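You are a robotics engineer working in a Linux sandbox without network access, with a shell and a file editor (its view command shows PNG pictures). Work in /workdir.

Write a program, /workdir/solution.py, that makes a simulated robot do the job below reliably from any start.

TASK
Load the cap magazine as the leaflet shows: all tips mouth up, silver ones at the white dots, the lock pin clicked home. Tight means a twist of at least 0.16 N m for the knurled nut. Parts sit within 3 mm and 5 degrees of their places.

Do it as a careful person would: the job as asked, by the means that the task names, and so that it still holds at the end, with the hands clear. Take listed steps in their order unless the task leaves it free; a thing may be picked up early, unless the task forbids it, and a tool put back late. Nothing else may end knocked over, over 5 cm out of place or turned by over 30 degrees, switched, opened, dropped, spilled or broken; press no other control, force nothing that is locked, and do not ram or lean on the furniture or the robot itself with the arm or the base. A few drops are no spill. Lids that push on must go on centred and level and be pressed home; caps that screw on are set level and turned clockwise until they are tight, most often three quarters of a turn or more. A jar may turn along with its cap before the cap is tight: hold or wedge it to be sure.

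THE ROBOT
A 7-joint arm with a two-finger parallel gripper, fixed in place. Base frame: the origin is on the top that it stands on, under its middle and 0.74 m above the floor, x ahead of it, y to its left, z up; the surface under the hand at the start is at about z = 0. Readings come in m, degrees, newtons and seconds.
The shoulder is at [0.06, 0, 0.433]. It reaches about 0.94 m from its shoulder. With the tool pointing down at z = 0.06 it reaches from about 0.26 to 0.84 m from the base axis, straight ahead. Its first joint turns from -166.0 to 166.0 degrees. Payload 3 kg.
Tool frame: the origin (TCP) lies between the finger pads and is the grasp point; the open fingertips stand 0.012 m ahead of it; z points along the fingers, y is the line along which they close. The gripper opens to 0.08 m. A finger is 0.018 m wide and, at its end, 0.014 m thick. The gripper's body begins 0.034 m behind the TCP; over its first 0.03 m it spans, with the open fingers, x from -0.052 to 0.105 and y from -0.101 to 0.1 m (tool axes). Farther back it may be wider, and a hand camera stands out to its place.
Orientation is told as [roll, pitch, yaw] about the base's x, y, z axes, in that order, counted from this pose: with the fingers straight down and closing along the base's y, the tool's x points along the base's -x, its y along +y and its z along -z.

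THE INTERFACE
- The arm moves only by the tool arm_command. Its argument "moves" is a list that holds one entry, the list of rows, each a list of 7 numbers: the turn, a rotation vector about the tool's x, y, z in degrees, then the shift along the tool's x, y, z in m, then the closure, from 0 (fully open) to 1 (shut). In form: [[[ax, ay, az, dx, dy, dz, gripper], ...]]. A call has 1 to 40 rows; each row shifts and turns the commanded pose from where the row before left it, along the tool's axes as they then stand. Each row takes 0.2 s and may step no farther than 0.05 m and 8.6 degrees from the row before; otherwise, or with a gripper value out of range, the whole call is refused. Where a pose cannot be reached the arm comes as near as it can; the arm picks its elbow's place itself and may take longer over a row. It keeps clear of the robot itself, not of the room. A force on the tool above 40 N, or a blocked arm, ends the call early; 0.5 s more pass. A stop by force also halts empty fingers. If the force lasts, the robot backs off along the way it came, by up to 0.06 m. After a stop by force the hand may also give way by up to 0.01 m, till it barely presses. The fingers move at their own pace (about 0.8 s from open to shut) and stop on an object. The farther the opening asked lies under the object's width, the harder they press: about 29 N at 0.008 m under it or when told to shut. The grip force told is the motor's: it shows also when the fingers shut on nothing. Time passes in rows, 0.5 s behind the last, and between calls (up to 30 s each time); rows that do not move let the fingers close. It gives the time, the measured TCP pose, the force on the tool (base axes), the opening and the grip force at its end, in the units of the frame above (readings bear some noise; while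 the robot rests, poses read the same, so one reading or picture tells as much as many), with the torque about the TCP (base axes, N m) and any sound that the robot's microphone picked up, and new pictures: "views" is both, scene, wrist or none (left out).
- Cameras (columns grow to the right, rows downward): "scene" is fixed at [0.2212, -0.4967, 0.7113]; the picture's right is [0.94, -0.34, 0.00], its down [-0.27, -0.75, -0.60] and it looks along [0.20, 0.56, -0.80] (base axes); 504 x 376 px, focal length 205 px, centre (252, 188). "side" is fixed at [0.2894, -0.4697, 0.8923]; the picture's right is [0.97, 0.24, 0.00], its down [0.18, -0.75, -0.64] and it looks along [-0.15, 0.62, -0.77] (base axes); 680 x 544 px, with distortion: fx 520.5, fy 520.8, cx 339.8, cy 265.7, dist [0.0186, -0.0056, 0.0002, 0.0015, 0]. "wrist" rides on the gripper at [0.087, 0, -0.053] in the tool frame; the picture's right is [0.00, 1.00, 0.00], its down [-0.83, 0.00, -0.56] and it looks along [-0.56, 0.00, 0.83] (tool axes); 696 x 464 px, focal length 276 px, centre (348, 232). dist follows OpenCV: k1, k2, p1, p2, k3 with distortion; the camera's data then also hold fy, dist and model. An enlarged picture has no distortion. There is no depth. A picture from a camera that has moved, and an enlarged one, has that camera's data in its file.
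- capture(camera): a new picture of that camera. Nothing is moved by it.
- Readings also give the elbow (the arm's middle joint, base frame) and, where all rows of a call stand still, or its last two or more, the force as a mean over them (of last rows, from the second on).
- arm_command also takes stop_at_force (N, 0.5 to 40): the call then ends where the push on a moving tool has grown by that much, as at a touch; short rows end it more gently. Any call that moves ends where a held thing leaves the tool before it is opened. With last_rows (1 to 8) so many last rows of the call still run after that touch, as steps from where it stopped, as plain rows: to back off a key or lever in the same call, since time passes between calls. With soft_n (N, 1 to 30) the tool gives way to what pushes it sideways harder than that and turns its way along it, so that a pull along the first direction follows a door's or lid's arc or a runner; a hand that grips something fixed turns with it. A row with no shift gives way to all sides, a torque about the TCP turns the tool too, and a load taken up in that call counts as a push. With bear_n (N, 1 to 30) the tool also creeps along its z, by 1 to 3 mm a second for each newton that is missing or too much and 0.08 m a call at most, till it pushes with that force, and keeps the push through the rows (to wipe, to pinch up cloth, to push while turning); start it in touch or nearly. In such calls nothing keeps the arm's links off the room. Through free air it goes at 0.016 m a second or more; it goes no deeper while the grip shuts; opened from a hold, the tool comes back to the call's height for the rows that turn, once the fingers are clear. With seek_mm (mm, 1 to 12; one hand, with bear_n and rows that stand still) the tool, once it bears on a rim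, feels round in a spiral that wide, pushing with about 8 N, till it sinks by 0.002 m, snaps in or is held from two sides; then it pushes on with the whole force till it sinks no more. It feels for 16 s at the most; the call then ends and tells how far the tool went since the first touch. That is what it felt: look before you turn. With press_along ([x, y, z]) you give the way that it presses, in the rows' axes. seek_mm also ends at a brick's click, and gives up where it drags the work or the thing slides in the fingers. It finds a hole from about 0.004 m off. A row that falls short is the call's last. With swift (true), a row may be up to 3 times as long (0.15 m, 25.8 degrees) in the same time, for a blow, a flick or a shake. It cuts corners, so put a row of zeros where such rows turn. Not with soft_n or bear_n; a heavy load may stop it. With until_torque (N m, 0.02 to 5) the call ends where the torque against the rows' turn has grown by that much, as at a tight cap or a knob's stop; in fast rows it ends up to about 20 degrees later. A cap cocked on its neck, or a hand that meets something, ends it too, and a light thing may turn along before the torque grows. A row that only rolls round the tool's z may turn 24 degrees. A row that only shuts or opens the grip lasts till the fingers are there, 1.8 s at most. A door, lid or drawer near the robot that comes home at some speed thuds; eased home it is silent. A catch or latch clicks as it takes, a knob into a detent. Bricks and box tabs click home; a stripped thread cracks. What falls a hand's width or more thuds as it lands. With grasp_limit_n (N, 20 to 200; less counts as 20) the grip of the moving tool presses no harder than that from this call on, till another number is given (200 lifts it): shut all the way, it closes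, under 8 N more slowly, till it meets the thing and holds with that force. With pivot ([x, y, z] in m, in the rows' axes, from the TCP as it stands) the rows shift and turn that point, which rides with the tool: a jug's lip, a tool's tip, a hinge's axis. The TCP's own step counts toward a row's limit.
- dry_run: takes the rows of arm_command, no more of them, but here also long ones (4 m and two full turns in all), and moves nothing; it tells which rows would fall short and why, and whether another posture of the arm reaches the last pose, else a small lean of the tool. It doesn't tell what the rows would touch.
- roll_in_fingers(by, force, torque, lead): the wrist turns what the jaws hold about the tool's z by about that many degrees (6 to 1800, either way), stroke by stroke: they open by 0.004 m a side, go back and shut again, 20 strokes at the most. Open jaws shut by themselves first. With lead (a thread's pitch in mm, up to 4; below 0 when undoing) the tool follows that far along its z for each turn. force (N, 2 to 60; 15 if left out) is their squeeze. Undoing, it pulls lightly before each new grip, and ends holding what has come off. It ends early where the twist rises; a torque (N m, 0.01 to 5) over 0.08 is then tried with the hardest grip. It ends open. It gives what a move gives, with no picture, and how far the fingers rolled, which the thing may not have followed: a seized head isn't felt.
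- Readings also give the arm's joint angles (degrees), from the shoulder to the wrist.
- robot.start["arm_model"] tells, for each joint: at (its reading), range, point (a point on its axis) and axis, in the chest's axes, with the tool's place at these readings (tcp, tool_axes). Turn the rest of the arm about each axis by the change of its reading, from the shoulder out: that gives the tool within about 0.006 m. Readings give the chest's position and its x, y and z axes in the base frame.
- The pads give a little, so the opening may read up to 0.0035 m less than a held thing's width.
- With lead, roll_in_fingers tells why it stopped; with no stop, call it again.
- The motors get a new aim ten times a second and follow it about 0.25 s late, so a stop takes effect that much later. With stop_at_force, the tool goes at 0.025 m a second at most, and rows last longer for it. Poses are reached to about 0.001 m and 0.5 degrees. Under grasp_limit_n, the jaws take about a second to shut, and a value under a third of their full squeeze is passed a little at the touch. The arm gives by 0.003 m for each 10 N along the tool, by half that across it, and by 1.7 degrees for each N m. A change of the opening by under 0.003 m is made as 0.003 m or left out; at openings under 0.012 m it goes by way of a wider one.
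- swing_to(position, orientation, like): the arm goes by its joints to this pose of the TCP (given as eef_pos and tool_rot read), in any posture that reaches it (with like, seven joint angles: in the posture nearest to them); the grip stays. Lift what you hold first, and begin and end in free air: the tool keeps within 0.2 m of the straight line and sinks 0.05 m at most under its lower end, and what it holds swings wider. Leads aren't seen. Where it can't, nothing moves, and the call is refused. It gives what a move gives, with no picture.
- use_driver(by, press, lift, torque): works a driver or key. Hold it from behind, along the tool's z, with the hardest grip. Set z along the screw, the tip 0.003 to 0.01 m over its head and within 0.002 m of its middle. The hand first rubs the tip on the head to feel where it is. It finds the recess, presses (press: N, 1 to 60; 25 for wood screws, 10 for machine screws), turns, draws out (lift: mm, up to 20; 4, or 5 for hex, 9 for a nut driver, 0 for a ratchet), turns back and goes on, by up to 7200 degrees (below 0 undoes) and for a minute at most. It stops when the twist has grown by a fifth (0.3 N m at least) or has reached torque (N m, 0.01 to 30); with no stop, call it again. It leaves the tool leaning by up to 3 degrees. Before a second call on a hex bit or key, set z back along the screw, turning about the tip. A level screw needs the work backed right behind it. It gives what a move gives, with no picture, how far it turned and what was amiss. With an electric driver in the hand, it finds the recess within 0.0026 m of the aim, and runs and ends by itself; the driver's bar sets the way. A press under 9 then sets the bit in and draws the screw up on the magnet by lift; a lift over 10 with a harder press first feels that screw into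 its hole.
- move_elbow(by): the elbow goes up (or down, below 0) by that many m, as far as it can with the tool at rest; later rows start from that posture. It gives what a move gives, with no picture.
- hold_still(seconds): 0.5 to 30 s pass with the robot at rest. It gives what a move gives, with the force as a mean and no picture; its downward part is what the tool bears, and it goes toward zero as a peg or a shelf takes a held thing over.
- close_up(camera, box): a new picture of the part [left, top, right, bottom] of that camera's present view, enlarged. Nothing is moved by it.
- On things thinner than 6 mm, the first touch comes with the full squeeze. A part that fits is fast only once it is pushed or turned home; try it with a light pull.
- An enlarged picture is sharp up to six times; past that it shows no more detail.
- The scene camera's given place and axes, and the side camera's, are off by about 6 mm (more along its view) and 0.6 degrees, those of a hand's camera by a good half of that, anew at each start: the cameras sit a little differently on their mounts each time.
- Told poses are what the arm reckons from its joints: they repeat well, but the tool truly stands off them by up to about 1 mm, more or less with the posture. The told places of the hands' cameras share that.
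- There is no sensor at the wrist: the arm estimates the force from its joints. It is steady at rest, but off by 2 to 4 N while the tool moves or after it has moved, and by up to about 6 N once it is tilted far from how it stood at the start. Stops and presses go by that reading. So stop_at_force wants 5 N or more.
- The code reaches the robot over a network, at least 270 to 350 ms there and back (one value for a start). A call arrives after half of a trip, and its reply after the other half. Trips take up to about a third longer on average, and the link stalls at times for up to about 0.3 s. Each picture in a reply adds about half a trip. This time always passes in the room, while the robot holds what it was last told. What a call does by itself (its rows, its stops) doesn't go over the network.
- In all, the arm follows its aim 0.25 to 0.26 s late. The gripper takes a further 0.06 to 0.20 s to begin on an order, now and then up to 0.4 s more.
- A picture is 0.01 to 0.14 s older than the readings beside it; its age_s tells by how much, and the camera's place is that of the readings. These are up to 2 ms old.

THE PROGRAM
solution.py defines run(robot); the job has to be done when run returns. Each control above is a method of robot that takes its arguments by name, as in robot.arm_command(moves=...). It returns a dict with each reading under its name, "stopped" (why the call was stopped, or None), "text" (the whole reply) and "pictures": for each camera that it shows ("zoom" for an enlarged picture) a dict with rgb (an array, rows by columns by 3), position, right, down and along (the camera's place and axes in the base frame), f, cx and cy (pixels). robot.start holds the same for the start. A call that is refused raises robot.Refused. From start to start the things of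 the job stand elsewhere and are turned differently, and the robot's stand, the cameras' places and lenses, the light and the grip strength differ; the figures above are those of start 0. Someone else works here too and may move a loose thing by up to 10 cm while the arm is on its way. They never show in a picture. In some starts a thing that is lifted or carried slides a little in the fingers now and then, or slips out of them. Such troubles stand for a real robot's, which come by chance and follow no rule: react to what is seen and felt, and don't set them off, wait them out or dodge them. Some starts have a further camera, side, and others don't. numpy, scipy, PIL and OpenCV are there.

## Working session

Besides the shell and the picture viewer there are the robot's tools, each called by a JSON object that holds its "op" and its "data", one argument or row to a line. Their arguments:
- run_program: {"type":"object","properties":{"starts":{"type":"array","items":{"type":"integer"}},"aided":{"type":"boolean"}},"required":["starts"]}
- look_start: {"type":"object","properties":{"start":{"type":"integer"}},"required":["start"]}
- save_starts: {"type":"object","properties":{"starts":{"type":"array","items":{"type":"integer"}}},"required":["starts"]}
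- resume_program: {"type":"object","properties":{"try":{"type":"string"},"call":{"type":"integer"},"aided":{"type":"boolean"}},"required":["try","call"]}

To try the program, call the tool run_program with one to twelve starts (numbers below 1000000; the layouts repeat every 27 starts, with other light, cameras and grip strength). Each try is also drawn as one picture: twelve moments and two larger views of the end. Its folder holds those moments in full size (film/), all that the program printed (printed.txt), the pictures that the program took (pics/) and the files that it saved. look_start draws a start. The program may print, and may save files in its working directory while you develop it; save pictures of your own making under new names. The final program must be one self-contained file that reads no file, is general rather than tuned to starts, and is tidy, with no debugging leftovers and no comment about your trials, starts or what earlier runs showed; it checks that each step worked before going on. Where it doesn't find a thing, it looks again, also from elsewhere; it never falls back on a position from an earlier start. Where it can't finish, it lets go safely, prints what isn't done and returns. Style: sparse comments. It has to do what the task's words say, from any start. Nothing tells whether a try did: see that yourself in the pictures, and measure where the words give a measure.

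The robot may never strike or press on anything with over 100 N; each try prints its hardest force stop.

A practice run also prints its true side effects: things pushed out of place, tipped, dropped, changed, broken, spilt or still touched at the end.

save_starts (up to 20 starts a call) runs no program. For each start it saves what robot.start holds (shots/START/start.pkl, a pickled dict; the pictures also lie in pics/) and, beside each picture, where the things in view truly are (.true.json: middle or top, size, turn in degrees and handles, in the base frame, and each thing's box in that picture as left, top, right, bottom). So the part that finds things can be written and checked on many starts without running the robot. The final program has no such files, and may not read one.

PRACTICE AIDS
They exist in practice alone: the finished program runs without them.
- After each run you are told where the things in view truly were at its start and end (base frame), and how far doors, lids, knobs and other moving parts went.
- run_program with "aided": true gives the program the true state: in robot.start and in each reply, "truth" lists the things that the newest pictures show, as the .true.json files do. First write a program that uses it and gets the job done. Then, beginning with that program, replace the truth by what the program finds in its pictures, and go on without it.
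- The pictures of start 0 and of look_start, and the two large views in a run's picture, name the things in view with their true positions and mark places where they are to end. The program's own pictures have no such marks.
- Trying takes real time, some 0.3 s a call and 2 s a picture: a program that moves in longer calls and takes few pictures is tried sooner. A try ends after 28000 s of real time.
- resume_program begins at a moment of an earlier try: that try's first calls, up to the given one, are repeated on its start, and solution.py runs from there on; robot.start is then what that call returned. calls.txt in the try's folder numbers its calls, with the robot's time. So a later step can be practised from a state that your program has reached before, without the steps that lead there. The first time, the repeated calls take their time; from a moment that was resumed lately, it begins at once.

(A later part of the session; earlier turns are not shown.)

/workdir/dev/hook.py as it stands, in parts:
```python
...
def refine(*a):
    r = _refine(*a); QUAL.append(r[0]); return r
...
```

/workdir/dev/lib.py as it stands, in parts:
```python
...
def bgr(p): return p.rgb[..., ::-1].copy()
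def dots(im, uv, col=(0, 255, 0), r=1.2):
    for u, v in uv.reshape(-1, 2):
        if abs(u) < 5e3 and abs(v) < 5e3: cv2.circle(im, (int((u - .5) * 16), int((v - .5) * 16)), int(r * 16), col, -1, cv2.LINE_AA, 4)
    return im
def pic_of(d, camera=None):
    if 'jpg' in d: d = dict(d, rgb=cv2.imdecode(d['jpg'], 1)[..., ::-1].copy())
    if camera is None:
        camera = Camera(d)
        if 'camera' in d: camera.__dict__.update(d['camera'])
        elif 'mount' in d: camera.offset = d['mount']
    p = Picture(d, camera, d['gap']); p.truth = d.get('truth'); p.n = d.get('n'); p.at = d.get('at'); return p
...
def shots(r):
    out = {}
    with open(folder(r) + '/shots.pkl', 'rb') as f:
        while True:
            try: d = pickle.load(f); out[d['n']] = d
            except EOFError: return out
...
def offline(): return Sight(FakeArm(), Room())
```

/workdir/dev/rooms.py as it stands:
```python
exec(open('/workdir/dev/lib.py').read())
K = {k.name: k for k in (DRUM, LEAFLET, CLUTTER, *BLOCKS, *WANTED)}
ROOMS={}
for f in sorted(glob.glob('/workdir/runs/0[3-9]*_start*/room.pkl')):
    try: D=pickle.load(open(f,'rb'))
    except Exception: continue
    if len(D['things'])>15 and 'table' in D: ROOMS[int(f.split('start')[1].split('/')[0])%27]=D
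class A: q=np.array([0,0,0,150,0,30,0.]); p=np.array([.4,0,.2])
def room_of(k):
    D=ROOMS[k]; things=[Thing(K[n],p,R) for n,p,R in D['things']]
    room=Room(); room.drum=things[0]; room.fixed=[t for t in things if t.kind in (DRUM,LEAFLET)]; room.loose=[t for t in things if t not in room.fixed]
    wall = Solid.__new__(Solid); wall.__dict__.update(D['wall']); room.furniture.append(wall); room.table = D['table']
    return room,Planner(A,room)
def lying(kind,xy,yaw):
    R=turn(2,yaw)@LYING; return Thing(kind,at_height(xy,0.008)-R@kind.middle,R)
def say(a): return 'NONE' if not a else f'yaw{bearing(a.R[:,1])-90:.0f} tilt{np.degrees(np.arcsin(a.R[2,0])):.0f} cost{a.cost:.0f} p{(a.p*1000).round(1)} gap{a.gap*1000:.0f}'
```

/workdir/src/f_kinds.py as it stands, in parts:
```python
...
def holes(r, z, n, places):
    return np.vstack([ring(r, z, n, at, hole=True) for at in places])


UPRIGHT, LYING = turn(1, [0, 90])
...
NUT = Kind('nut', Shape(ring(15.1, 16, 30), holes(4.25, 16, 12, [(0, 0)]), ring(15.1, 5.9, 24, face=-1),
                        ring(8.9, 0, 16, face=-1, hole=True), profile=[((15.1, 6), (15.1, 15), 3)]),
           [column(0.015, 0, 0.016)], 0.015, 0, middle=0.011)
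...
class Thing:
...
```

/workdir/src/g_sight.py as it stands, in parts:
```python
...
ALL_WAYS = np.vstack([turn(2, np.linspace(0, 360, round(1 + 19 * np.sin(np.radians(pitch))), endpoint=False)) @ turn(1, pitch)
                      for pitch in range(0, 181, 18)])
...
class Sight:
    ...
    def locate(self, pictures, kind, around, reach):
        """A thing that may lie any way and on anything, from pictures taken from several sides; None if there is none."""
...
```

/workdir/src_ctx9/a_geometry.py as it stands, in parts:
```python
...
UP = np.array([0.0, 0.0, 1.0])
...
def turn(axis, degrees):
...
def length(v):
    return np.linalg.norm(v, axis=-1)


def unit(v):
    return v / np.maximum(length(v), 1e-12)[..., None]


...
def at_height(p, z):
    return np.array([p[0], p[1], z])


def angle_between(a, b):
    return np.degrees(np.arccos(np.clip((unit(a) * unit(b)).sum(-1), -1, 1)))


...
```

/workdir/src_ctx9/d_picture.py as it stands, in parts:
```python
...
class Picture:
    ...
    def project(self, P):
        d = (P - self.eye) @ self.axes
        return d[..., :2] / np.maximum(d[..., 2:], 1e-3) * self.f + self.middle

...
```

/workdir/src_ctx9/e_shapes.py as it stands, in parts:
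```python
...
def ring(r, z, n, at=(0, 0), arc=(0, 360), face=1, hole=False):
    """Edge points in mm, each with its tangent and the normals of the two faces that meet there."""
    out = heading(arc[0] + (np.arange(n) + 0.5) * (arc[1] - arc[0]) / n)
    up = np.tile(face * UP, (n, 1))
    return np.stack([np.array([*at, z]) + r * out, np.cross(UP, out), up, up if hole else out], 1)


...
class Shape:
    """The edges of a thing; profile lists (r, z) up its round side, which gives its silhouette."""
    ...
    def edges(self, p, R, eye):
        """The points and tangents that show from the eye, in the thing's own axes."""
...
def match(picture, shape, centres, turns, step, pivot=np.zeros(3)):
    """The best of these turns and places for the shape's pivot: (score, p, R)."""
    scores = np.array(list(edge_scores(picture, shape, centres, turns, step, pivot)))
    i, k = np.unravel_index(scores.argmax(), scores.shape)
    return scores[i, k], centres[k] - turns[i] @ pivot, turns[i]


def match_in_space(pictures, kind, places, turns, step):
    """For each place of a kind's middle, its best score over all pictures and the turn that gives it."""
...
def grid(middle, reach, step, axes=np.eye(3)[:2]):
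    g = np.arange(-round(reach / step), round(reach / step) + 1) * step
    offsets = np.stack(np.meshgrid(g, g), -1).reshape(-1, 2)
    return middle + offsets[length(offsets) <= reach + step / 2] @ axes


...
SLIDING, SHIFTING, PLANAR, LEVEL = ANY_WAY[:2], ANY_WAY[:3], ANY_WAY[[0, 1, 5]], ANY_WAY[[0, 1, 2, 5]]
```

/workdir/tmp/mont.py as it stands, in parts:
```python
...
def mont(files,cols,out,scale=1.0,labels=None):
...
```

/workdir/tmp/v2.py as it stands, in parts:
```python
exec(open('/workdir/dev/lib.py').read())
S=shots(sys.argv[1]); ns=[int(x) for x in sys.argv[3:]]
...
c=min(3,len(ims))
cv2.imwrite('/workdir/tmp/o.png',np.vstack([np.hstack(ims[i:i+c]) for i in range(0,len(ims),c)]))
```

```bash
cd /workdir; python3 dev/sum.py 060 | grep -v "posture is" | grep -v "hold\[" | cut -c1-170 | head -120; cat runs/060_*/printed.txt | head
```

```text
== 060_start120 layout 12 END real 1769
   130 silver tip | [142] t205.8 [347.8, 82.6, 91.5] F [-0.2, 0.1, -1.9] gap 0.0 stopped in row 5: the held thing left the tool; the commanded pose is now the measured on
   130 silver tip | TROUBLE in take[143]: the silver tip slipped out of the fingers
   266 silver tip | set_down[281] t401.6 real257 silver tip[227.4, 300.0, 26.0]
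   266 silver tip | TROUBLE in set_down[300]: the silver tip has to be found again
   348 silver tip | TROUBLE in install[391]: the silver tip is not seen in its place
   430 copper tip | TROUBLE in install[443]: a tip leans in its pocket
   563 copper tip | [583] t788.1 [211.0, 423.3, 116.7] F [0.3, 0.4, -0.6] gap 0.0 stopped: the held thing left the tool; the commanded pose is now the measured one
   563 copper tip | TROUBLE in install[583]: the arm was stopped on its way
   741 copper tip | set_down[761] t1022.9 real641 copper tip[261.1, 254.8, 26.0]
   741 copper tip | TROUBLE in install[779]: the copper tip needs another grip
   867 nut | [887] t1218.5 [274.5, 654.8, 97.1] F [0.9, -0.7, -0.9] gap 0.0 stopped: the held thing left the tool; the commanded pose is now the measured one
   867 nut | TROUBLE in install[887]: the arm was stopped on its way
   918 nut | set_down[937] t1291.9 real823 nut[274.4, 299.9, 69.0]
   918 nut | [943] t1301.3 [200.3, 499.1, 75.1] F [1.5, 0.5, 1.5] gap 0.0 stopped in row 3: the held thing left the tool; the commanded pose is now the measured one
   918 nut | TROUBLE in set_down[946]: the nut slipped out of the fingers
   975 nut | set_down[997] t1383.7 real870 nut[274.4, 299.9, 69.0]
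   975 nut | TROUBLE in set_down[1013]: the nut has to be found again
   975 nut | missing ['nut'] loose 5 offset [-5.    0.16  1.2   0.21 -0.04  0.07] at [86.7, 0.0, -53.4]
   1267 nut | TROUBLE in install[1267]: no nut can be taken
   1267 nut | missing ['nut'] loose 5 offset [-5.    0.16  1.2   0.21 -0.04  0.07] at [86.7, 0.0, -53.4]
   1336 nut | set_down[1355] t2078.4 real1377 nut[274.4, 299.9, 69.0]
   1336 nut | TROUBLE in set_down[1375]: the nut has to be found again
   1446 pin | [1538] t2529.7 [432.8, 126.2, 60.3] F [0.5, 0.5, -2.2] gap 0.0 stopped in row 4: the held thing left the tool; the commanded pose is now the measured one
   1446 pin | TROUBLE in take[1539]: the pin slipped out of the fingers
   1568 pin | set_down[1583] t2596.0 real1696 pin[274.6, 219.9, 55.0]
   1568 pin | TROUBLE in install[1603]: the pin needs another grip
   1603 pin | TROUBLE in install[1627]: the pin has slid in the fingers
   1627 pin | set_down[1627] t2673.6 real1733 pin[274.6, 219.9, 55.0]
   1627 pin | TROUBLE in install[1642]: the pin needs another grip
   1642 pin | [1676] t2750.6 [281.6, 218.7, 75.1] seek  [0.0005, -0.0003, -0.0076] | st
== 060_start121 layout 13 END real 738
   165 silver tip | TROUBLE in grasp[171]: the silver tip is no longer where it was
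== 060_start122 layout 14 END real 752
   462 cover | TROUBLE in install[477]: a tip leans in its pocket
   602 pin | set_down[703] t1186.3 real674 pin[421.6, 31.7, 55.0]
   602 pin | TROUBLE in install[722]: the pin needs another grip
   722 pin | [759] t1276.3 [425.1, 26.6, 74.8] seek  [0.0001, -0.0004, -0.0086] | st
== 060_start123 layout 15 END real 765
   441 copper tip | set_down[456] t640.0 real354 copper tip[260.8, 254.7, 26.0]
   441 copper tip | TROUBLE in install[472]: the copper tip needs another grip
   472 copper tip | TROUBLE in install[514]: the copper tip is not seen in its place
   560 cover | TROUBLE in install[574]: a tip leans in its pocket
== 060_start124 layout 16 END real 820
   120 silver tip | TROUBLE in grasp[127]: the silver tip is no longer where it was
   252 silver tip | set_down[280] t415.2 real291
   252 silver tip | TROUBLE in fish[299]: the silver tip has to be found again
   613 cover | TROUBLE in grasp[650]: the cover has shifted
   733 pin | [828] t1343.6 [283.8, 219.2, 75.7] seek  [-0.0024, 0.0011, -0.0148] | st
== 060_start125 layout 17 END real 684
   563 pin | set_down[657] t1141.1 real618 pin[420.6, 31.4, 55.0]
   563 pin | TROUBLE in install[676]: the pin needs another grip
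== 060_start126 layout 18 END real 814
   185 silver tip | TROUBLE in install[219]: the silver tip is not seen in its place
   412 copper tip | TROUBLE in grasp[429]: the copper tip was not gripped well
   637 pin | set_down[736] t1299.6 real753 pin[275.7, 169.8, 55.0]
   637 pin | TROUBLE in install[756]: the pin needs another grip
== 060_start127 layout 19 END real 769
   223 copper tip | TROUBLE in install[236]: a tip leans in its pocket
   569 nut | set_down[586] t854.4 real501 nut[477.4, 89.3, 69.0]
   569 nut | TROUBLE in install[605]: the nut needs another grip
   645 pin | set_down[753] t1268.7 real705 pin[421.1, 32.5, 55.0]
   645 pin | TROUBLE in install[769]: the pin needs another grip
   769 pin | TROUBLE in grasp[776]: the pin has shifted
== 060_start128 layout 20 END real 724
   552 pin | set_down[695] t1198.5 real656 pin[275.0, 169.5, 55.0]
   552 pin | TROUBLE in install[713]: the pin needs another grip
== 060_start129 layout 21 END real 598
== 060_start130 layout 22 END real 688
   524 nut | set_down[541] t741.8 real425 nut[478.0, 88.7, 69.0]
   524 nut | TROUBLE in install[560]: the nut needs another grip
   601 pin | set_down[704] t1152.7 real625 pin[421.5, 32.0, 55.0]
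   601 pin | TROUBLE in install[723]: the pin needs another grip
== 060_start131 layout 23 END real 899
   86 silver tip | [103] t156.4 [771.2, 270.8, 76.3] F [-0.3, 0.7, 1.1] gap 0.0 stopped in row 4: the held thing left the tool; the commanded pose is now the measured one
   86 silver tip | TROUBLE in take[104]: the silver tip slipped out of the fingers
   274 silver tip | set_down[294] t432.7 real258 silver tip[500.9, 228.4, 26.0]
   274 silver tip | TROUBLE in set_down[308]: the silver tip has to be found again
   395 copper tip | [420] t608.2 [139.9, 365.7, 74.4] F [0.3, 1.3, -0.1] gap 0.0 stopped in row 4: the held thing left the tool; the commanded pose is now the measured on
   395 copper tip | TROUBLE in take[421]: the copper tip slipped out of the fingers
   652 copper tip | TROUBLE in install[682]: the copper tip has slid in the fingers
   781 pin | set_down[884] t1466.6 real852 pin[579.8, 275.3, 55.0]
   781 pin | TROUBLE in install[897]: the pin needs another grip
   897 pin | [928] t1538.3 [586.2, 274.5, 76.2] seek  [-0.0005, -0.0013, -0.0085] | s
```

```bash
cd /workdir && awk '/^install\[867\]/{f=1} /^install\[1446\]/{f=0} f{print}' runs/060_start120/log.txt | grep -v "^identify\|^scan\|  -> \(nothing\|long\|square\|pin block\)\|^locate" | cut -c1-190 | grep -v "fit\[.*\(tip\|block\|wheel\|cover\|pin\) pitch" | head -170
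```

```text
install[867] t1189.7 real771 nut[274.4, 299.9, 69.0]
take[867] t1189.7 real772 nut[234.6, 723.1, 0.0] 
grasp[867] t1189.7 real772 nut[234.6, 723.1, 0.0] 
  come[868] to [234.6, 723.1, 17.8] yaw10 tilt0 cost19 way [0.0, 0.0, 35.0] q [76. 65.  1. 69. -1. 46. 67.]
  fit[872] nut pitch0 q0.63 [235.2, 723.1, 0.0] yaw0.0 tint [-0.2   0.49 -0.02] | knurled nut d0.8 yaw55.0 tilt0 z0.0
  hold[886] nut moved [-0.3, -0.0, -0.1] turned [0.  1.6 0. ] now [-0.2, -0.0, 6.6] q0.91/0.91 gap 29.4
  come[886] to [274.0, 300.0, 86.6] yaw-20 tilt-2 cost18 way [0.0, 0.0, 35.0] q [ 65.  14.  -8. 160.   4.   6.  73.]
  [887] t1218.5 [274.5, 654.8, 97.1] F [0.9, -0.7, -0.9] gap 0.0 stopped: the held thing left the tool; the commanded pose is now the measured one
  posture is [72.6 52.7 -0.6 89.9 -0.7 37.  68.5]
  TROUBLE in install[887]: the arm was stopped on its way
take_stock[887] t1218.5 real785
inspect[888] t1219.8 real785
seated[890] t1223.7 real787 nut[274.4, 299.9, 69.0]
nut_height[890] t1223.7 real787 [274.4, 299.9, 69.0]
  -> None q0.86
  -> NOT SEEN q0.86
survey[891] real787
  fit[897] nut pitch0 q0.66 [256.8, 713.6, 0.0] yaw0.0 tint [-1.44  0.42 -0.09] | knurled nut d1.3 yaw-10.0 tilt180 z0.0
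  -> nut
  -> pin
  missing [] loose 5 offset [-5.    0.16  1.2   0.21 -0.04  0.07] at [86.7, 0.0, -53.4]
study[907] t1241.4 real800 nut [256.8, 713.6, 11.0] 0.025
  -> nut [257.0, 713.8, 16.1] axis [ 0.05 -0.   -1.  ] q [0.56 0.59 0.65 0.65 0.64 0.72 0.38 0.41 0.45 0.42 0.24 0.33 0.23 0.28 0.71 0.69 0.69 0.71 0.43 0.63 0.41 0.34]
search[918] t1261.9 real809 nut
install[918] t1261.9 real809 nut[274.4, 299.9, 69.0]
take[918] t1261.9 real811 nut[257.0, 713.8, 16.1] 
grasp[918] t1261.9 real811 nut[257.0, 713.8, 16.1] 
  come[919] to [258.7, 713.2, 16.2] yaw-200 tilt-26 cost71 way [0.0, 0.0, 35.0] q [  68.   65.    2.   69.   33.   50. -113.]
  fit[923] nut pitch177 q0.63 [256.4, 714.2, 16.1] yaw179.9 tint [-1.63  0.42 -0.04] | knurled nut d1.1 yaw-10.0 tilt180 z0.0
  hold[937] nut moved [0.3, -0.1, 0.3] turned [ 0.   2.5 -0. ] now [3.6, -0.1, 11.0] q0.53/0.60 gap 29.4
set_down[937] t1291.9 real823 nut[274.4, 299.9, 69.0]
  hold[939] nut moved [-0.1, -0.0, -0.1] turned [ 0.  -0.6  0. ] now [3.5, -0.1, 10.9] q0.60/0.52 gap 29.4
  come[939] to [199.7, 499.7, 20.4] yaw-180 tilt48 cost35 way [0.0, 0.0, 35.0] q [ 93.  39.  -8. 123. -74.  45. -26.]
  [943] t1301.3 [200.3, 499.1, 75.1] F [1.5, 0.5, 1.5] gap 0.0 stopped in row 3: the held thing left the tool; the commanded pose is now the measured one
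  TROUBLE in set_down[946]: the nut slipped out of the fingers
  TROUBLE in install[946]: the nut slipped out of the fingers
take_stock[946] t1307.3 real831
inspect[947] t1308.7 real831
seated[949] t1313.3 real832 nut[274.4, 299.9, 69.0]
nut_height[949] t1313.3 real832 [274.4, 299.9, 69.0]
  -> None q0.85
  -> NOT SEEN q0.85
survey[950] real833
  fit[956] nut pitch0 q0.59 [123.3, 498.0, 0.0] yaw0.0 tint [-1.35  0.4  -0.08] | knurled nut d1.0 yaw5.0 tilt180 z0.0
  -> nut
  -> pin
  missing [] loose 5 offset [-5.    0.16  1.2   0.21 -0.04  0.07] at [86.7, 0.0, -53.4]
study[966] t1331.0 real844 nut [123.3, 498.0, 11.0] 0.025
  -> nut [122.6, 496.8, 16.2] axis [-0.02  0.02 -1.  ] q [0.36 0.37 0.51 0.61 0.48 0.53 0.35 0.46 0.3  0.45 0.29 0.37 0.19 0.39 0.42 0.47 0.58 0.44 0.55 0.82 0.51 0.46]
search[975] t1345.2 real852 nut
install[975] t1345.2 real852 nut[274.4, 299.9, 69.0]
take[975] t1345.2 real855 nut[122.6, 496.8, 16.2] 
grasp[975] t1345.2 real855 nut[122.6, 496.8, 16.2] 
  come[976] to [122.3, 498.5, 16.2] yaw-80 tilt-28 cost88 way [0.0, 0.0, 35.0] q [  83.   42.    2.  111.  -10.   54. -188.]
  fit[983] nut pitch179 q0.68 [123.0, 495.6, 16.2] yaw-180.0 tint [-1.85  0.33 -0.04] | knurled nut d1.2 yaw5.0 tilt180 z0.0
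  hold[997] nut moved [-0.0, 0.0, 0.6] turned [ 0.  -0.3  0. ] now [3.3, 0.0, 10.9] q0.75/0.78 gap 29.4
set_down[997] t1383.7 real870 nut[274.4, 299.9, 69.0]
  hold[999] nut moved [0.1, -0.0, -0.0] turned [0.  0.2 0. ] now [3.4, 0.0, 10.9] q0.81/0.79 gap 29.4
  come[999] to [149.7, 499.9, 20.5] yaw-180 tilt48 cost37 way [0.0, 0.0, 35.0] q [100.  39.  -9. 123. -68.  46. -26.]
  hold[1005] nut moved [0.2, -0.0, 0.2] turned [ 0.   2.1 -0. ] now [3.6, -0.0, 11.1] q0.39/0.59 gap 29.4
let_go[1010] t1403.8 real881 
  TROUBLE in set_down[1013]: the nut has to be found again
  TROUBLE in install[1013]: the nut has to be found again
take_stock[1013] t1408.0 real882
inspect[1015] t1410.8 real883
seated[1017] t1415.3 real884 nut[274.4, 299.9, 69.0]
nut_height[1017] t1415.3 real884 [274.4, 299.9, 69.0]
  -> None q0.86
  -> NOT SEEN q0.86
survey[1018] real885
  fit[1024] nut pitch0 q0.30 [147.8, 506.8, 0.0] yaw0.0 tint [-1.11  0.37 -0.02] | knurled nut d7.8 yaw-92.0 tilt90 z0.0
  fit[1029] nut pitch0 q0.22 [350.5, 123.1, 0.0] yaw0.0 tint [-0.34  0.33 -0.03] | pin block d11.8 yaw-90.0 tilt0 z0.0
  fit[1030] nut pitch0 q0.33 [424.0, 124.4, 0.0] yaw0.0 tint [-0.46  1.63 -0.17] | lock pin d3.9 yaw-157.0 tilt90 z0.0
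  -> pin
  fit[1031] nut pitch0 q0.32 [155.2, 499.7, 0.0] yaw0.0 tint [-1.12  0.4  -0.05] | knurled nut d2.5 yaw-92.0 tilt90 z0.0
  fit[1043] nut pitch0 q0.44 [148.7, 497.7, 0.0] yaw0.0 tint [-1.01  0.34 -0.03] | knurled nut d5.4 yaw-92.0 tilt90 z0.0
  fit[1048] nut pitch0 q0.34 [157.1, 500.8, 0.0] yaw0.0 tint [-1.38  0.3  -0.06] | knurled nut d4.1 yaw-92.0 tilt90 z0.0
  fit[1053] nut pitch0 q0.31 [155.0, 500.3, 0.0] yaw0.0 tint [-1.46  0.4  -0.05] | knurled nut d2.1 yaw-92.0 tilt90 z0.0
  fit[1061] nut pitch0 q0.26 [149.6, 502.0, 0.0] yaw0.0 tint [-1.28  0.42 -0.05] | knurled nut d3.6 yaw-92.0 tilt90 z0.0
  fit[1066] nut pitch0 q0.27 [152.5, 508.1, 0.0] yaw0.0 tint [-1.05  0.27 -0.02] | knurled nut d7.1 yaw-92.0 tilt90 z0.0
  missing ['nut'] loose 5 offset [-5.    0.16  1.2   0.21 -0.04  0.07] at [86.7, 0.0, -53.4]
search[1072] t1480.5 real922 nut
study[1072] t1480.5 real922 nut [150.5, 500.7, 0.0] 0.025
  -> NOTHING q [0.26 0.35 0.31 0.29 0.24 0.37 0.26 0.2  0.24 0.19 0.31 0.28 0.21 0.16 0.19 0.33]
study[1082] t1496.2 real930 nut [149.7, 499.9, 12.0] 0.055
  -> NOTHING q [0.33 0.38 0.36 0.3  0.28 0.36 0.32 0.27 0.29 0.35 0.25 0.34 0.31 0.32 0.23 0.44]
study[1091] t1511.2 real943 nut [219.2, 369.7, 20.0] 0.055
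  -> NOTHING q [0.4  0.16 0.56 0.49 0.37 0.17 0.52 0.5  0.3  0.49 0.16 0.33 0.28 0.44 0.16 0.37]
study[1100] t1531.3 real965 nut [259.3, 620.1, 15.0] 0.07
  -> NOTHING q [0.18 0.15 0.26 0.12 0.28 0.34 0.23 0.31 0.25 0.27 0.32 0.34 0.26 0.27 0.27 0.25]
study[1109] t1558.4 real982 nut [360.7, 502.6, 12.0] 0.06
  -> NOTHING q [0.43 0.56 0.17 0.54 0.36 0.44 0.14 0.48 0.49 0.62 0.19 0.65 0.39 0.57 0.18 0.56]
study[1118] t1580.5 real997 nut [329.2, 370.0, 20.0] 0.055
  -> NOTHING q [0.2  0.34 0.24 0.16 0.27 0.46 0.25 0.32 0.32 0.49 0.27 0.23 0.31 0.53 0.26 0.23]
study[1128] t1602.0 real1016 nut [349.8, 602.0, 12.0] 0.06
  -> NOTHING q [0.46 0.77 0.7  0.11 0.42 0.7  0.73 0.11 0.47 0.68 0.68 0.17 0.47 0.69 0.68 0.16]
study[1138] t1627.7 real1031 nut [371.7, 403.2, 12.0] 0.06
  -> NOTHING q [0.26 0.26 0.31 0.21 0.23 0.34 0.13 0.41 0.3  0.26 0.39 0.27 0.3  0.33 0.12 0.4 ]
study[1147] t1647.6 real1045 nut [274.4, 299.9, 32.0] 0.07
  -> NOTHING q [0.24 0.07 0.4  0.3  0.24 0.16 0.28 0.3  0.22 0.14 0.21 0.31 0.27 0.12 0.22 0.51]
study[1156] t1666.6 real1069 nut [219.5, 229.7, 20.0] 0.055
  -> NOTHING q [0.3  0.3  0.33 0.35 0.29 0.27 0.32 0.24 0.28 0.39 0.38 0.23 0.28 0.31 0.33 0.25]
study[1165] t1697.2 real1095 nut [382.6, 303.8, 12.0] 0.06
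  -> NOTHING q [0.34 0.45 0.21 0.29 0.25 0.31 0.11 0.33 0.33 0.49 0.18 0.41 0.37 0.63 0.12 0.51]
study[1174] t1725.7 real1125 nut [50.0, 200.0, 12.0] 0.055
  -> NOTHING q [0.31 0.03 0.45 0.44 0.24 0.   0.36 0.35 0.29 0.05 0.44 0.43 0.25 0.   0.37 0.39]
study[1183] t1757.6 real1140 nut [130.0, 180.0, 12.0] 0.055
  -> NOTHING q [0.3  0.38 0.07 0.57 0.29 0.24 0.08 0.61 0.3  0.25 0.15 0.54 0.31 0.4  0.11 0.56]
study[1192] t1775.7 real1152 nut [329.5, 230.0, 20.0] 0.055
  -> NOTHING q [0.41 0.51 0.56 0.18 0.28 0.37 0.44 0.13 0.38 0.51 0.55 0.11 0.32 0.42 0.46 0.08]
study[1202] t1796.4 real1171 nut [393.5, 204.4, 12.0] 0.06
  -> NOTHING q [0.29 0.6  0.21 0.07 0.32 0.64 0.2  0.08 0.3  0.57 0.3  0.08 0.21 0.37 0.3  0.  ]
study[1212] t1823.4 real1191 nut [130.0, 90.0, 12.0] 0.055
  -> NOTHING q [0.47 0.25 0.64 0.58 0.45 0.38 0.59 0.45 0.44 0.24 0.63 0.59 0.32 0.4  0.41 0.2 ]
study[1221] t1846.8 real1206 nut [359.6, 130.0, 21.0] 0.07
  -> NOTHING q [0.35 0.39 0.25 0.43 0.26 0.27 0.18 0.33 0.25 0.18 0.18 0.42 0.23 0.16 0.19 0.34]
study[1231] t1868.5 real1223 nut [130.0, 0.0, 12.0] 0.055
  -> NOTHING q [0.44 0.37 0.42 0.59 0.4  0.37 0.45 0.52 0.22 0.3  0.21 0.22 0.41 0.31 0.55 0.45]
study[1240] t1890.3 real1237 nut [259.7, -20.1, 15.0] 0.07
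  -> NOTHING q [0.28 0.05 0.38 0.36 0.23 0.06 0.33 0.3  0.28 0.   0.4  0.45 0.2  0.   0.25 0.35]
study[1249] t1907.7 real1254 nut [130.0, -90.0, 12.0] 0.055
  -> NOTHING q [0.27 0.04 0.18 0.6  0.28 0.2  0.17 0.48 0.28 0.29 0.04 0.6  0.29 0.48 0.03 0.53]
study[1258] t1929.2 real1272 nut [50.0, -130.0, 12.0] 0.055
  -> NOTHING q [0.31 0.37 0.27 0.39 0.29 0.28 0.27 0.34 0.39 0.37 0.44 0.3  0.29 0.26 0.32 0.24]
install[1267] t1950.2 real1291 nut[274.4, 299.9, 69.0]
make_room[1267] t1950.2 real1291 nut
  TROUBLE in install[1267]: no nut can be taken
take_stock[1267] t1950.2 real1291
inspect[1268] t1960.2 real1294
seated[1271] t1966.6 real1297 nut[274.4, 299.9, 69.0]
nut_height[1271] t1966.6 real1297 [274.4, 299.9, 69.0]
  -> None q0.43
  -> NOT SEEN q0.43
survey[1272] real1298
  fit[1278] nut pitch0 q0.28 [147.6, 507.2, 0.0] yaw0.0 tint [-1.06  0.36 -0.02] | knurled nut d8.2 yaw-92.0 tilt90 z0.0
  fit[1283] nut pitch0 q0.21 [350.6, 122.9, 0.0] yaw0.0 tint [-0.35  0.34 -0.03] | pin block d11.8 yaw-90.0 tilt0 z0.0
  fit[1284] nut pitch0 q0.30 [424.4, 123.8, 0.0] yaw0.0 tint [-0.47  1.62 -0.17] | lock pin d3.7 yaw-157.0 tilt90 z0.0
  -> pin
  fit[1285] nut pitch0 q0.33 [155.6, 500.0, 0.0] yaw0.0 tint [-1.11  0.4  -0.05] | knurled nut d2.8 yaw-92.0 tilt90 z0.0
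  fit[1297] nut pitch0 q0.43 [148.7, 499.8, 0.0] yaw0.0 tint [-1.05  0.36 -0.03] | knurled nut d4.5 yaw-92.0 tilt90 z0.0
  fit[1302] nut pitch0 q0.28 [156.9, 501.8, 0.0] yaw0.0 tint [-1.36  0.31 -0.06] | knurled nut d4.0 yaw-92.0 tilt90 z0.0
  fit[1307] nut pitch0 q0.35 [154.8, 500.6, 0.0] yaw0.0 tint [-1.46  0.4  -0.04] | knurled nut d1.8 yaw-92.0 tilt90 z0.0
  fit[1315] nut pitch0 q0.28 [154.4, 502.0, 0.0] yaw0.0 tint [-1.27  0.41 -0.03] | knurled nut d1.7 yaw-92.0 tilt90 z0.0
  fit[1320] nut pitch0 q0.29 [149.6, 508.6, 0.0] yaw0.0 tint [-0.94  0.24 -0.02] | knurled nut d8.4 yaw-92.0 tilt90 z0.0
  missing ['nut'] loose 5 offset [-5.    0.16  1.2   0.21 -0.04  0.07] at [86.7, 0.0, -53.4]
search[1326] t2032.0 real1350 nut
study[1326] t2032.0 real1350 nut [150.7, 501.6, 0.0] 0.025
  -> nut [143.7, 501.4, 14.2] axis [ 1.   -0.04 -0.01] q [0.28 0.36 0.29 0.22 0.32 0.32 0.22 0.23 0.2  0.33 0.2  0.28 0.13 0.24 0.3  0.28 0.39 0.26 0.28 0.29 0.33 0.25]
install[1336] t2049.0 real1361 nut[274.4, 299.9, 69.0]
take[1336] t2049.0 real1362 nut[143.7, 501.4, 14.2] 
grasp[1336] t2049.0 real1362 nut[143.7, 501.4, 14.2] 
  come[1337] to [157.3, 500.9, 16.6] yaw-2 tilt46 cost30 way [0.0, 0.0, 35.0] q [ 68.  43.  -0. 115.  54.  57.  25.]
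  fit[1341] nut pitch90 q0.49 [144.2, 501.7, 14.2] yaw-2.1 tint [-1.3   0.4  -0.07] | knurled nut d2.2 yaw-92.0 tilt90 z0.0
  hold[1355] nut moved [-0.2, 0.1, 0.3] turned [ 0.   1.3 -0. ] now [0.3, 0.1, 4.0] q0.43/0.42 gap 29.8
set_down[1355] t2078.4 real1377 nut[274.4, 299.9, 69.0]
  hold[1357] nut moved [-0.1, -0.0, -1.7] turned [ 0.  -7.5  0. ] now [0.2, 0.1, 2.3] q0.45/0.52 gap 29.8
  come[1357] to [150.1, 499.3, 16.2] yaw20 tilt-30 cost57 way [0.0, 0.0, 35.0] q [109.  51.  -9. 113. 113. -25. -32.]
  REFUSED swing_to it found no way there; nothing moved
  swing split 1
  swing split 1
  REFUSED swing_to it found no way there; nothing moved
  swing split 0
  swing split 0
  hold[1364] nut moved [-0.7, 0.1, 1.7] turned [-0.   4.3 -0. ] now [-0.5, 0.2, 4.0] q0.46/0.46 gap 29.8
let_go[1372] t2101.6 real1396 
  TROUBLE in set_down[1375]: the nut has to be found again
  TROUBLE in install[1375]: the nut has to be found again
take_stock[1375] t2106.1 real1398
inspect[1377] t2108.8 real1399
seated[1379] t2113.1 real1400 nut[274.4, 299.9, 69.0]
```

```bash
cd /workdir && cat tmp/v2.py; cat > tmp/n1.py <<'E'
exec(open('/workdir/dev/lib.py').read())
S=shots('060_start120')
ns=[n for n in S if 1072<n<1082 or 1326<n<1342 or n in(1355,1357,1364,1024,1043)]
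print(ns)
ims=[]
th=Thing(NUT,np.array([.1437,.5014,.0142]),turn(2,-2)@LYING)
for n in ns[:12]:
    p=pic_of(S[n]); im=bgr(p)
    if n<1345:
        P,T=NUT.shape.edges(th.p,th.R,p.eye); dots(im,p.project(th.p+P@th.R.T))
    ims.append(im)
mont(ims,'tmp/o.png',4) if False else None
h=[cv2.resize(i,(520,347)) for i in ims]
while len(h)%3: h.append(h[0]*0)
cv2.imwrite('tmp/o.png',np.vstack([np.hstack(h[i:i+3]) for i in range(0,len(h),3)]))
E
python3 tmp/n1.py
```

```text
exec(open('/workdir/dev/lib.py').read())
S=shots(sys.argv[1]); ns=[int(x) for x in sys.argv[3:]]
ims=[]
for n in ns:
    n=min(S,key=lambda k:abs(k-n-0.1)); p=pic_of(S[n]); im=bgr(p); cv2.putText(im,str(n),(5,25),0,0.9,(0,255,255),2); ims.append(cv2.resize(im,(522,348),interpolation=cv2.INTER_AREA))
    for t in (p.truth or []):
        if any(w in t['name'] for w in sys.argv[2].split(',')): print(n,t['name'],t['centre'],t['yaw'],t['tilt'],t['foot_top_z'])
while len(ims)%min(3,len(ims)): ims.append(0*ims[0])
c=min(3,len(ims))
cv2.imwrite('/workdir/tmp/o.png',np.vstack([np.hstack(ims[i:i+c]) for i in range(0,len(ims),c)]))
[1024, 1043, 1076, 1079, 1330, 1333, 1336, 1341, 1355, 1357, 1364]
```

View /workdir/tmp/o.png

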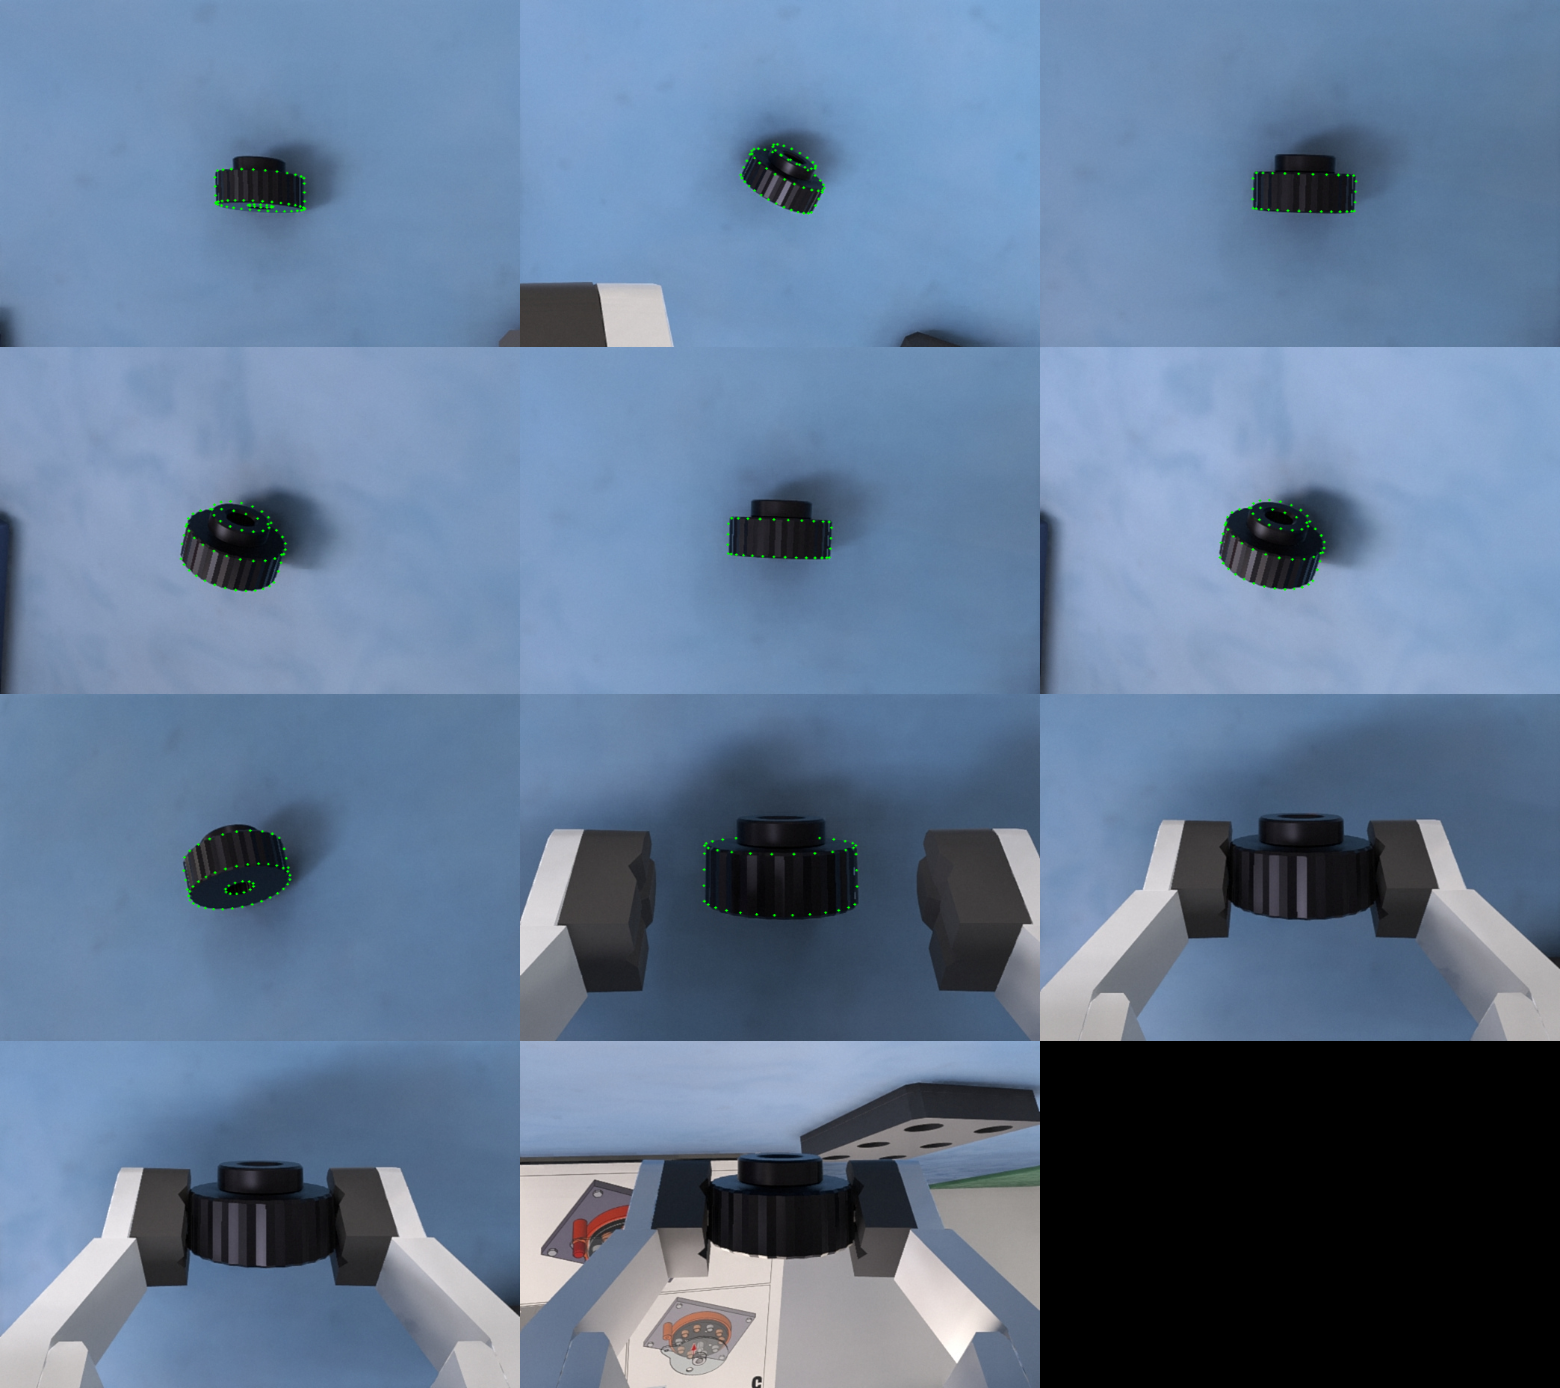

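```bash
cd /workdir && cat > tmp/n2.py <<'E'
exec(open('/workdir/dev/rooms.py').read())
S=shots('060_start120')
room,pl=room_of(12); room.loose=[]
s=offline(); s.room=room
sets=[([1076,1079,1082],(.1505,.5007,0),.025),([1085,1088,1091],(.1497,.4999,.012),.055),([1330,1333,1336],(.1507,.5016,0),.025),([911,914,918],(.2568,.7136,.011),.025),([969,972,975],(.1233,.498,.011),.025)]
old=NUT.shape
collar=ring(8.9,0,16,face=-1); collar[:,3]=unit(collar[:,3]-UP)
new=Shape(ring(15.1, 16, 30), holes(4.25, 16, 12, [(0, 0)]), ring(15.1, 5.9, 24, face=-1), collar, profile=[((15.1, 6), (15.1, 15), 3)])
new2=Shape(ring(15.1, 16, 30), holes(4.25, 16, 12, [(0, 0)]), ring(15.1, 5.9, 24, face=-1), collar, profile=[((15.1, 6), (15.1, 15), 5)])
th=Thing(NUT,np.array([.1437,.5014,.0142]),turn(2,-2)@LYING)
for name,sh in (('old',old),('new',new),('new2',new2)):
  NUT.shape=sh
  for ns,c,r in sets:
    pics=[pic_of(S[min(S,key=lambda k:abs(k-n))]) for n in ns]
    t0=time.time(); t=s.locate(pics,NUT,np.array(c),r)
    print(name,[p.n for p in pics],None if t is None else ((t.p*1000).round(1),t.R[:,2].round(2), [round(refine([p],sh,t.p,t.R,SLIDING,(.001,.0007))[0],2) for p in pics]),round(time.time()-t0,1),
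      'true', [round(float(match(p,sh,th.p[None],[th.R],.002)[0]),2) for p in pics],[round(refine([p],sh,th.p,th.R,SLIDING,(.001,.0007))[0],2) for p in pics])
E
timeout 550 python3 -u tmp/n2.py
```

```text
old [1076, 1079, 1082] None 2.1 true [0.59, 0.61, 0.53] [np.float64(0.6), np.float64(0.58), np.float64(0.63)]
old [1085, 1088, 1091] None 7.8 true [0.58, 0.56, 0.62] [np.float64(0.62), np.float64(0.67), np.float64(0.65)]
old [1330, 1333, 1336] (array([143.7, 501.4,  14.2]), array([ 1.  , -0.03, -0.  ]), [np.float64(0.6), np.float64(0.63), np.float64(0.68)]) 2.2 true [0.6, 0.6, 0.53] [np.float64(0.61), np.float64(0.62), np.float64(0.66)]
old [910, 914, 918] (array([257. , 713.8,  16.1]), array([ 0.05, -0.01, -1.  ]), [np.float64(0.67), np.float64(0.67), np.float64(0.7)]) 2.5 true [0.0, 0.0, 0.0] [np.float64(0.0), np.float64(0.0), np.float64(0.0)]
old [969, 972, 975] (array([122.6, 496.8,  16.2]), array([-0.02,  0.01, -1.  ]), [np.float64(0.69), np.float64(0.67), np.float64(0.77)]) 2.2 true [0.0, 0.03, 0.0] [np.float64(0.0), np.float64(0.02), np.float64(0.0)]
new [1076, 1079, 1082] (array([143.8, 501.3,  13.9]), array([ 1.  , -0.04, -0.02]), [np.float64(0.65), np.float64(0.57), np.float64(0.71)]) 2.1 true [0.63, 0.61, 0.55] [np.float64(0.64), np.float64(0.58), np.float64(0.64)]
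new [1085, 1088, 1091] None 7.3 true [0.61, 0.58, 0.62] [np.float64(0.67), np.float64(0.68), np.float64(0.65)]
new [1330, 1333, 1336] (array([143.8, 501.4,  14.1]), array([ 1.  , -0.03, -0.  ]), [np.float64(0.65), np.float64(0.61), np.float64(0.67)]) 2.6 true [0.63, 0.6, 0.56] [np.float64(0.65), np.float64(0.62), np.float64(0.65)]
new [910, 914, 918] (array([257. , 713.8,  16.1]), array([ 0.05, -0.01, -1.  ]), [np.float64(0.67), np.float64(0.67), np.float64(0.7)]) 2.5 true [0.0, 0.0, 0.0] [np.float64(0.0), np.float64(0.0), np.float64(0.0)]
new [969, 972, 975] (array([122.6, 496.8,  16.2]), array([-0.02,  0.01, -1.  ]), [np.float64(0.69), np.float64(0.67), np.float64(0.77)]) 2.4 true [0.02, 0.03, 0.0] [np.float64(0.0), np.float64(0.04), np.float64(0.0)]
new2 [1076, 1079, 1082] (array([143.8, 501.3,  14. ]), array([ 1.  , -0.04, -0.02]), [np.float64(0.68), np.float64(0.59), np.float64(0.7)]) 2.6 true [0.65, 0.63, 0.57] [np.float64(0.68), np.float64(0.61), np.float64(0.66)]
new2 [1085, 1088, 1091] None 7.9 true [0.63, 0.6, 0.63] [np.float64(0.69), np.float64(0.69), np.float64(0.66)]
new2 [1330, 1333, 1336] (array([143.8, 501.4,  14.2]), array([ 1.  , -0.03, -0.01]), [np.float64(0.68), np.float64(0.63), np.float64(0.69)]) 2.2 true [0.66, 0.62, 0.58] [np.float64(0.68), np.float64(0.63), np.float64(0.67)]
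new2 [910, 914, 918] (array([257. , 713.9,  16.1]), array([ 0.05, -0.01, -1.  ]), [np.float64(0.73), np.float64(0.69), np.float64(0.73)]) 2.2 true [0.0, 0.0, 0.0] [np.float64(0.0), np.float64(0.0), np.float64(0.0)]
new2 [969, 972, 975] (array([122.6, 496.8,  16.2]), array([-0.02,  0.01, -1.  ]), [np.float64(0.7), np.float64(0.69), np.float64(0.8)]) 2.2 true [0.02, 0.03, 0.0] [np.float64(0.0), np.float64(0.04), np.float64(0.0)]
```

```bash
cd /workdir && cat > tmp/n3.py <<'E'
exec(open('/workdir/tmp/n2.py').read().split('for name,sh')[0])
for name,sh in (('old',old),('new2',new2)):
  NUT.shape=sh
  for ns,c,r in sets[:3]:
   for step in (.002,.003):
    pics=[pic_of(S[min(S,key=lambda k:abs(k-n))]) for n in ns]
    places = np.vstack([grid(at_height(c, z), r, step) for z in np.arange(0.004, 0.028, step)])
    sc,ax=match_in_space(pics,NUT,places,ALL_WAYS,step)
    near=length(places-th.middle)<.003; k=np.nonzero(near)[0][sc[near].argmax()]
    out=f'{name} {ns[0]} {step} true {sc[k]:.2f} {ax[k][:,2].round(2)} |'
    for _ in range(4):
        k=sc.argmax(); out+=f' {sc[k]:.2f} {((places[k]-th.middle)*1000).round()} {angle_between(ax[k][:,2],th.R[:,2]):.0f};'
        sc[length(places-places[k])<.007]=-1
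    print(out)
E
timeout 550 python3 -u tmp/n3.py
```

```text
old 1076 0.002 true 0.45 [-0.07 -0.3  -0.95] | 0.45 [-0. -0.  2.] 93; 0.34 [ 2. -0. -6.] 36; 0.33 [-2.  6. -2.] 90; 0.32 [-6. -2. -4.] 43;
old 1076 0.003 true 0.47 [-0.07 -0.3  -0.95] | 0.47 [-1. -0. -1.] 93; 0.39 [-4.  3.  5.] 106; 0.34 [ 2. -0.  8.] 89; 0.32 [ -4.  -3. -10.] 43;
old 1085 0.002 true 0.50 [-0.07 -0.3  -0.95] | 0.50 [-1.  1.  2.] 93; 0.43 [-1. -1. -6.] 78; 0.38 [-5.  5. -6.] 106; 0.36 [-5.  7.  2.] 106;
old 1085 0.003 true 0.48 [-0.07 -0.3  -0.95] | 0.49 [-2. -1. -4.] 93; 0.49 [-2.  2.  5.] 93; 0.40 [-5.  5. -1.] 106; 0.38 [ -5.   2. -10.] 93;
old 1330 0.002 true 0.45 [1. 0. 0.] | 0.45 [ 0.  1. -0.] 2; 0.33 [ 2. -1. -8.] 36; 0.32 [-6. -1. -4.] 43; 0.32 [-4.  7. -0.] 106;
old 1330 0.003 true 0.46 [-0.07 -0.3  -0.95] | 0.46 [-1.  1. -1.] 93; 0.39 [-4.  4.  5.] 106; 0.35 [ 2. -2. -7.] 36; 0.32 [ 2. -2.  5.] 78;
new2 1076 0.002 true 0.48 [1. 0. 0.] | 0.48 [-0. -0. -2.] 2; 0.36 [-4.  2.  4.] 106; 0.33 [4. 2. 4.] 72; 0.32 [ -6.   2. -10.] 106;
new2 1076 0.003 true 0.49 [1. 0. 0.] | 0.49 [ 2. -0.  2.] 2; 0.40 [-4.  3.  5.] 106; 0.39 [-1.  3. -4.] 93; 0.33 [-4. -3. -1.] 43;
new2 1085 0.002 true 0.51 [-0.07 -0.3  -0.95] | 0.51 [-1.  1.  2.] 93; 0.44 [-1. -1. -6.] 78; 0.38 [-5.  5. -6.] 106; 0.37 [-5.  5.  8.] 106;
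new2 1085 0.003 true 0.49 [-0.07 -0.3  -0.95] | 0.50 [-2. -1. -4.] 89; 0.49 [-2.  2.  5.] 93; 0.39 [-5.  5. -1.] 106; 0.39 [ -5.   2. -10.] 106;
new2 1330 0.002 true 0.51 [1. 0. 0.] | 0.51 [ 0.  1. -0.] 2; 0.33 [ 2. -3. -6.] 93; 0.33 [-6. -1. -4.] 43; 0.32 [-4.  3.  6.] 106;
new2 1330 0.003 true 0.48 [1. 0. 0.] | 0.48 [2. 1. 2.] 2; 0.40 [-4.  4.  5.] 106; 0.38 [-4. -2. -1.] 106; 0.34 [ 2. -2. -7.] 93;
```

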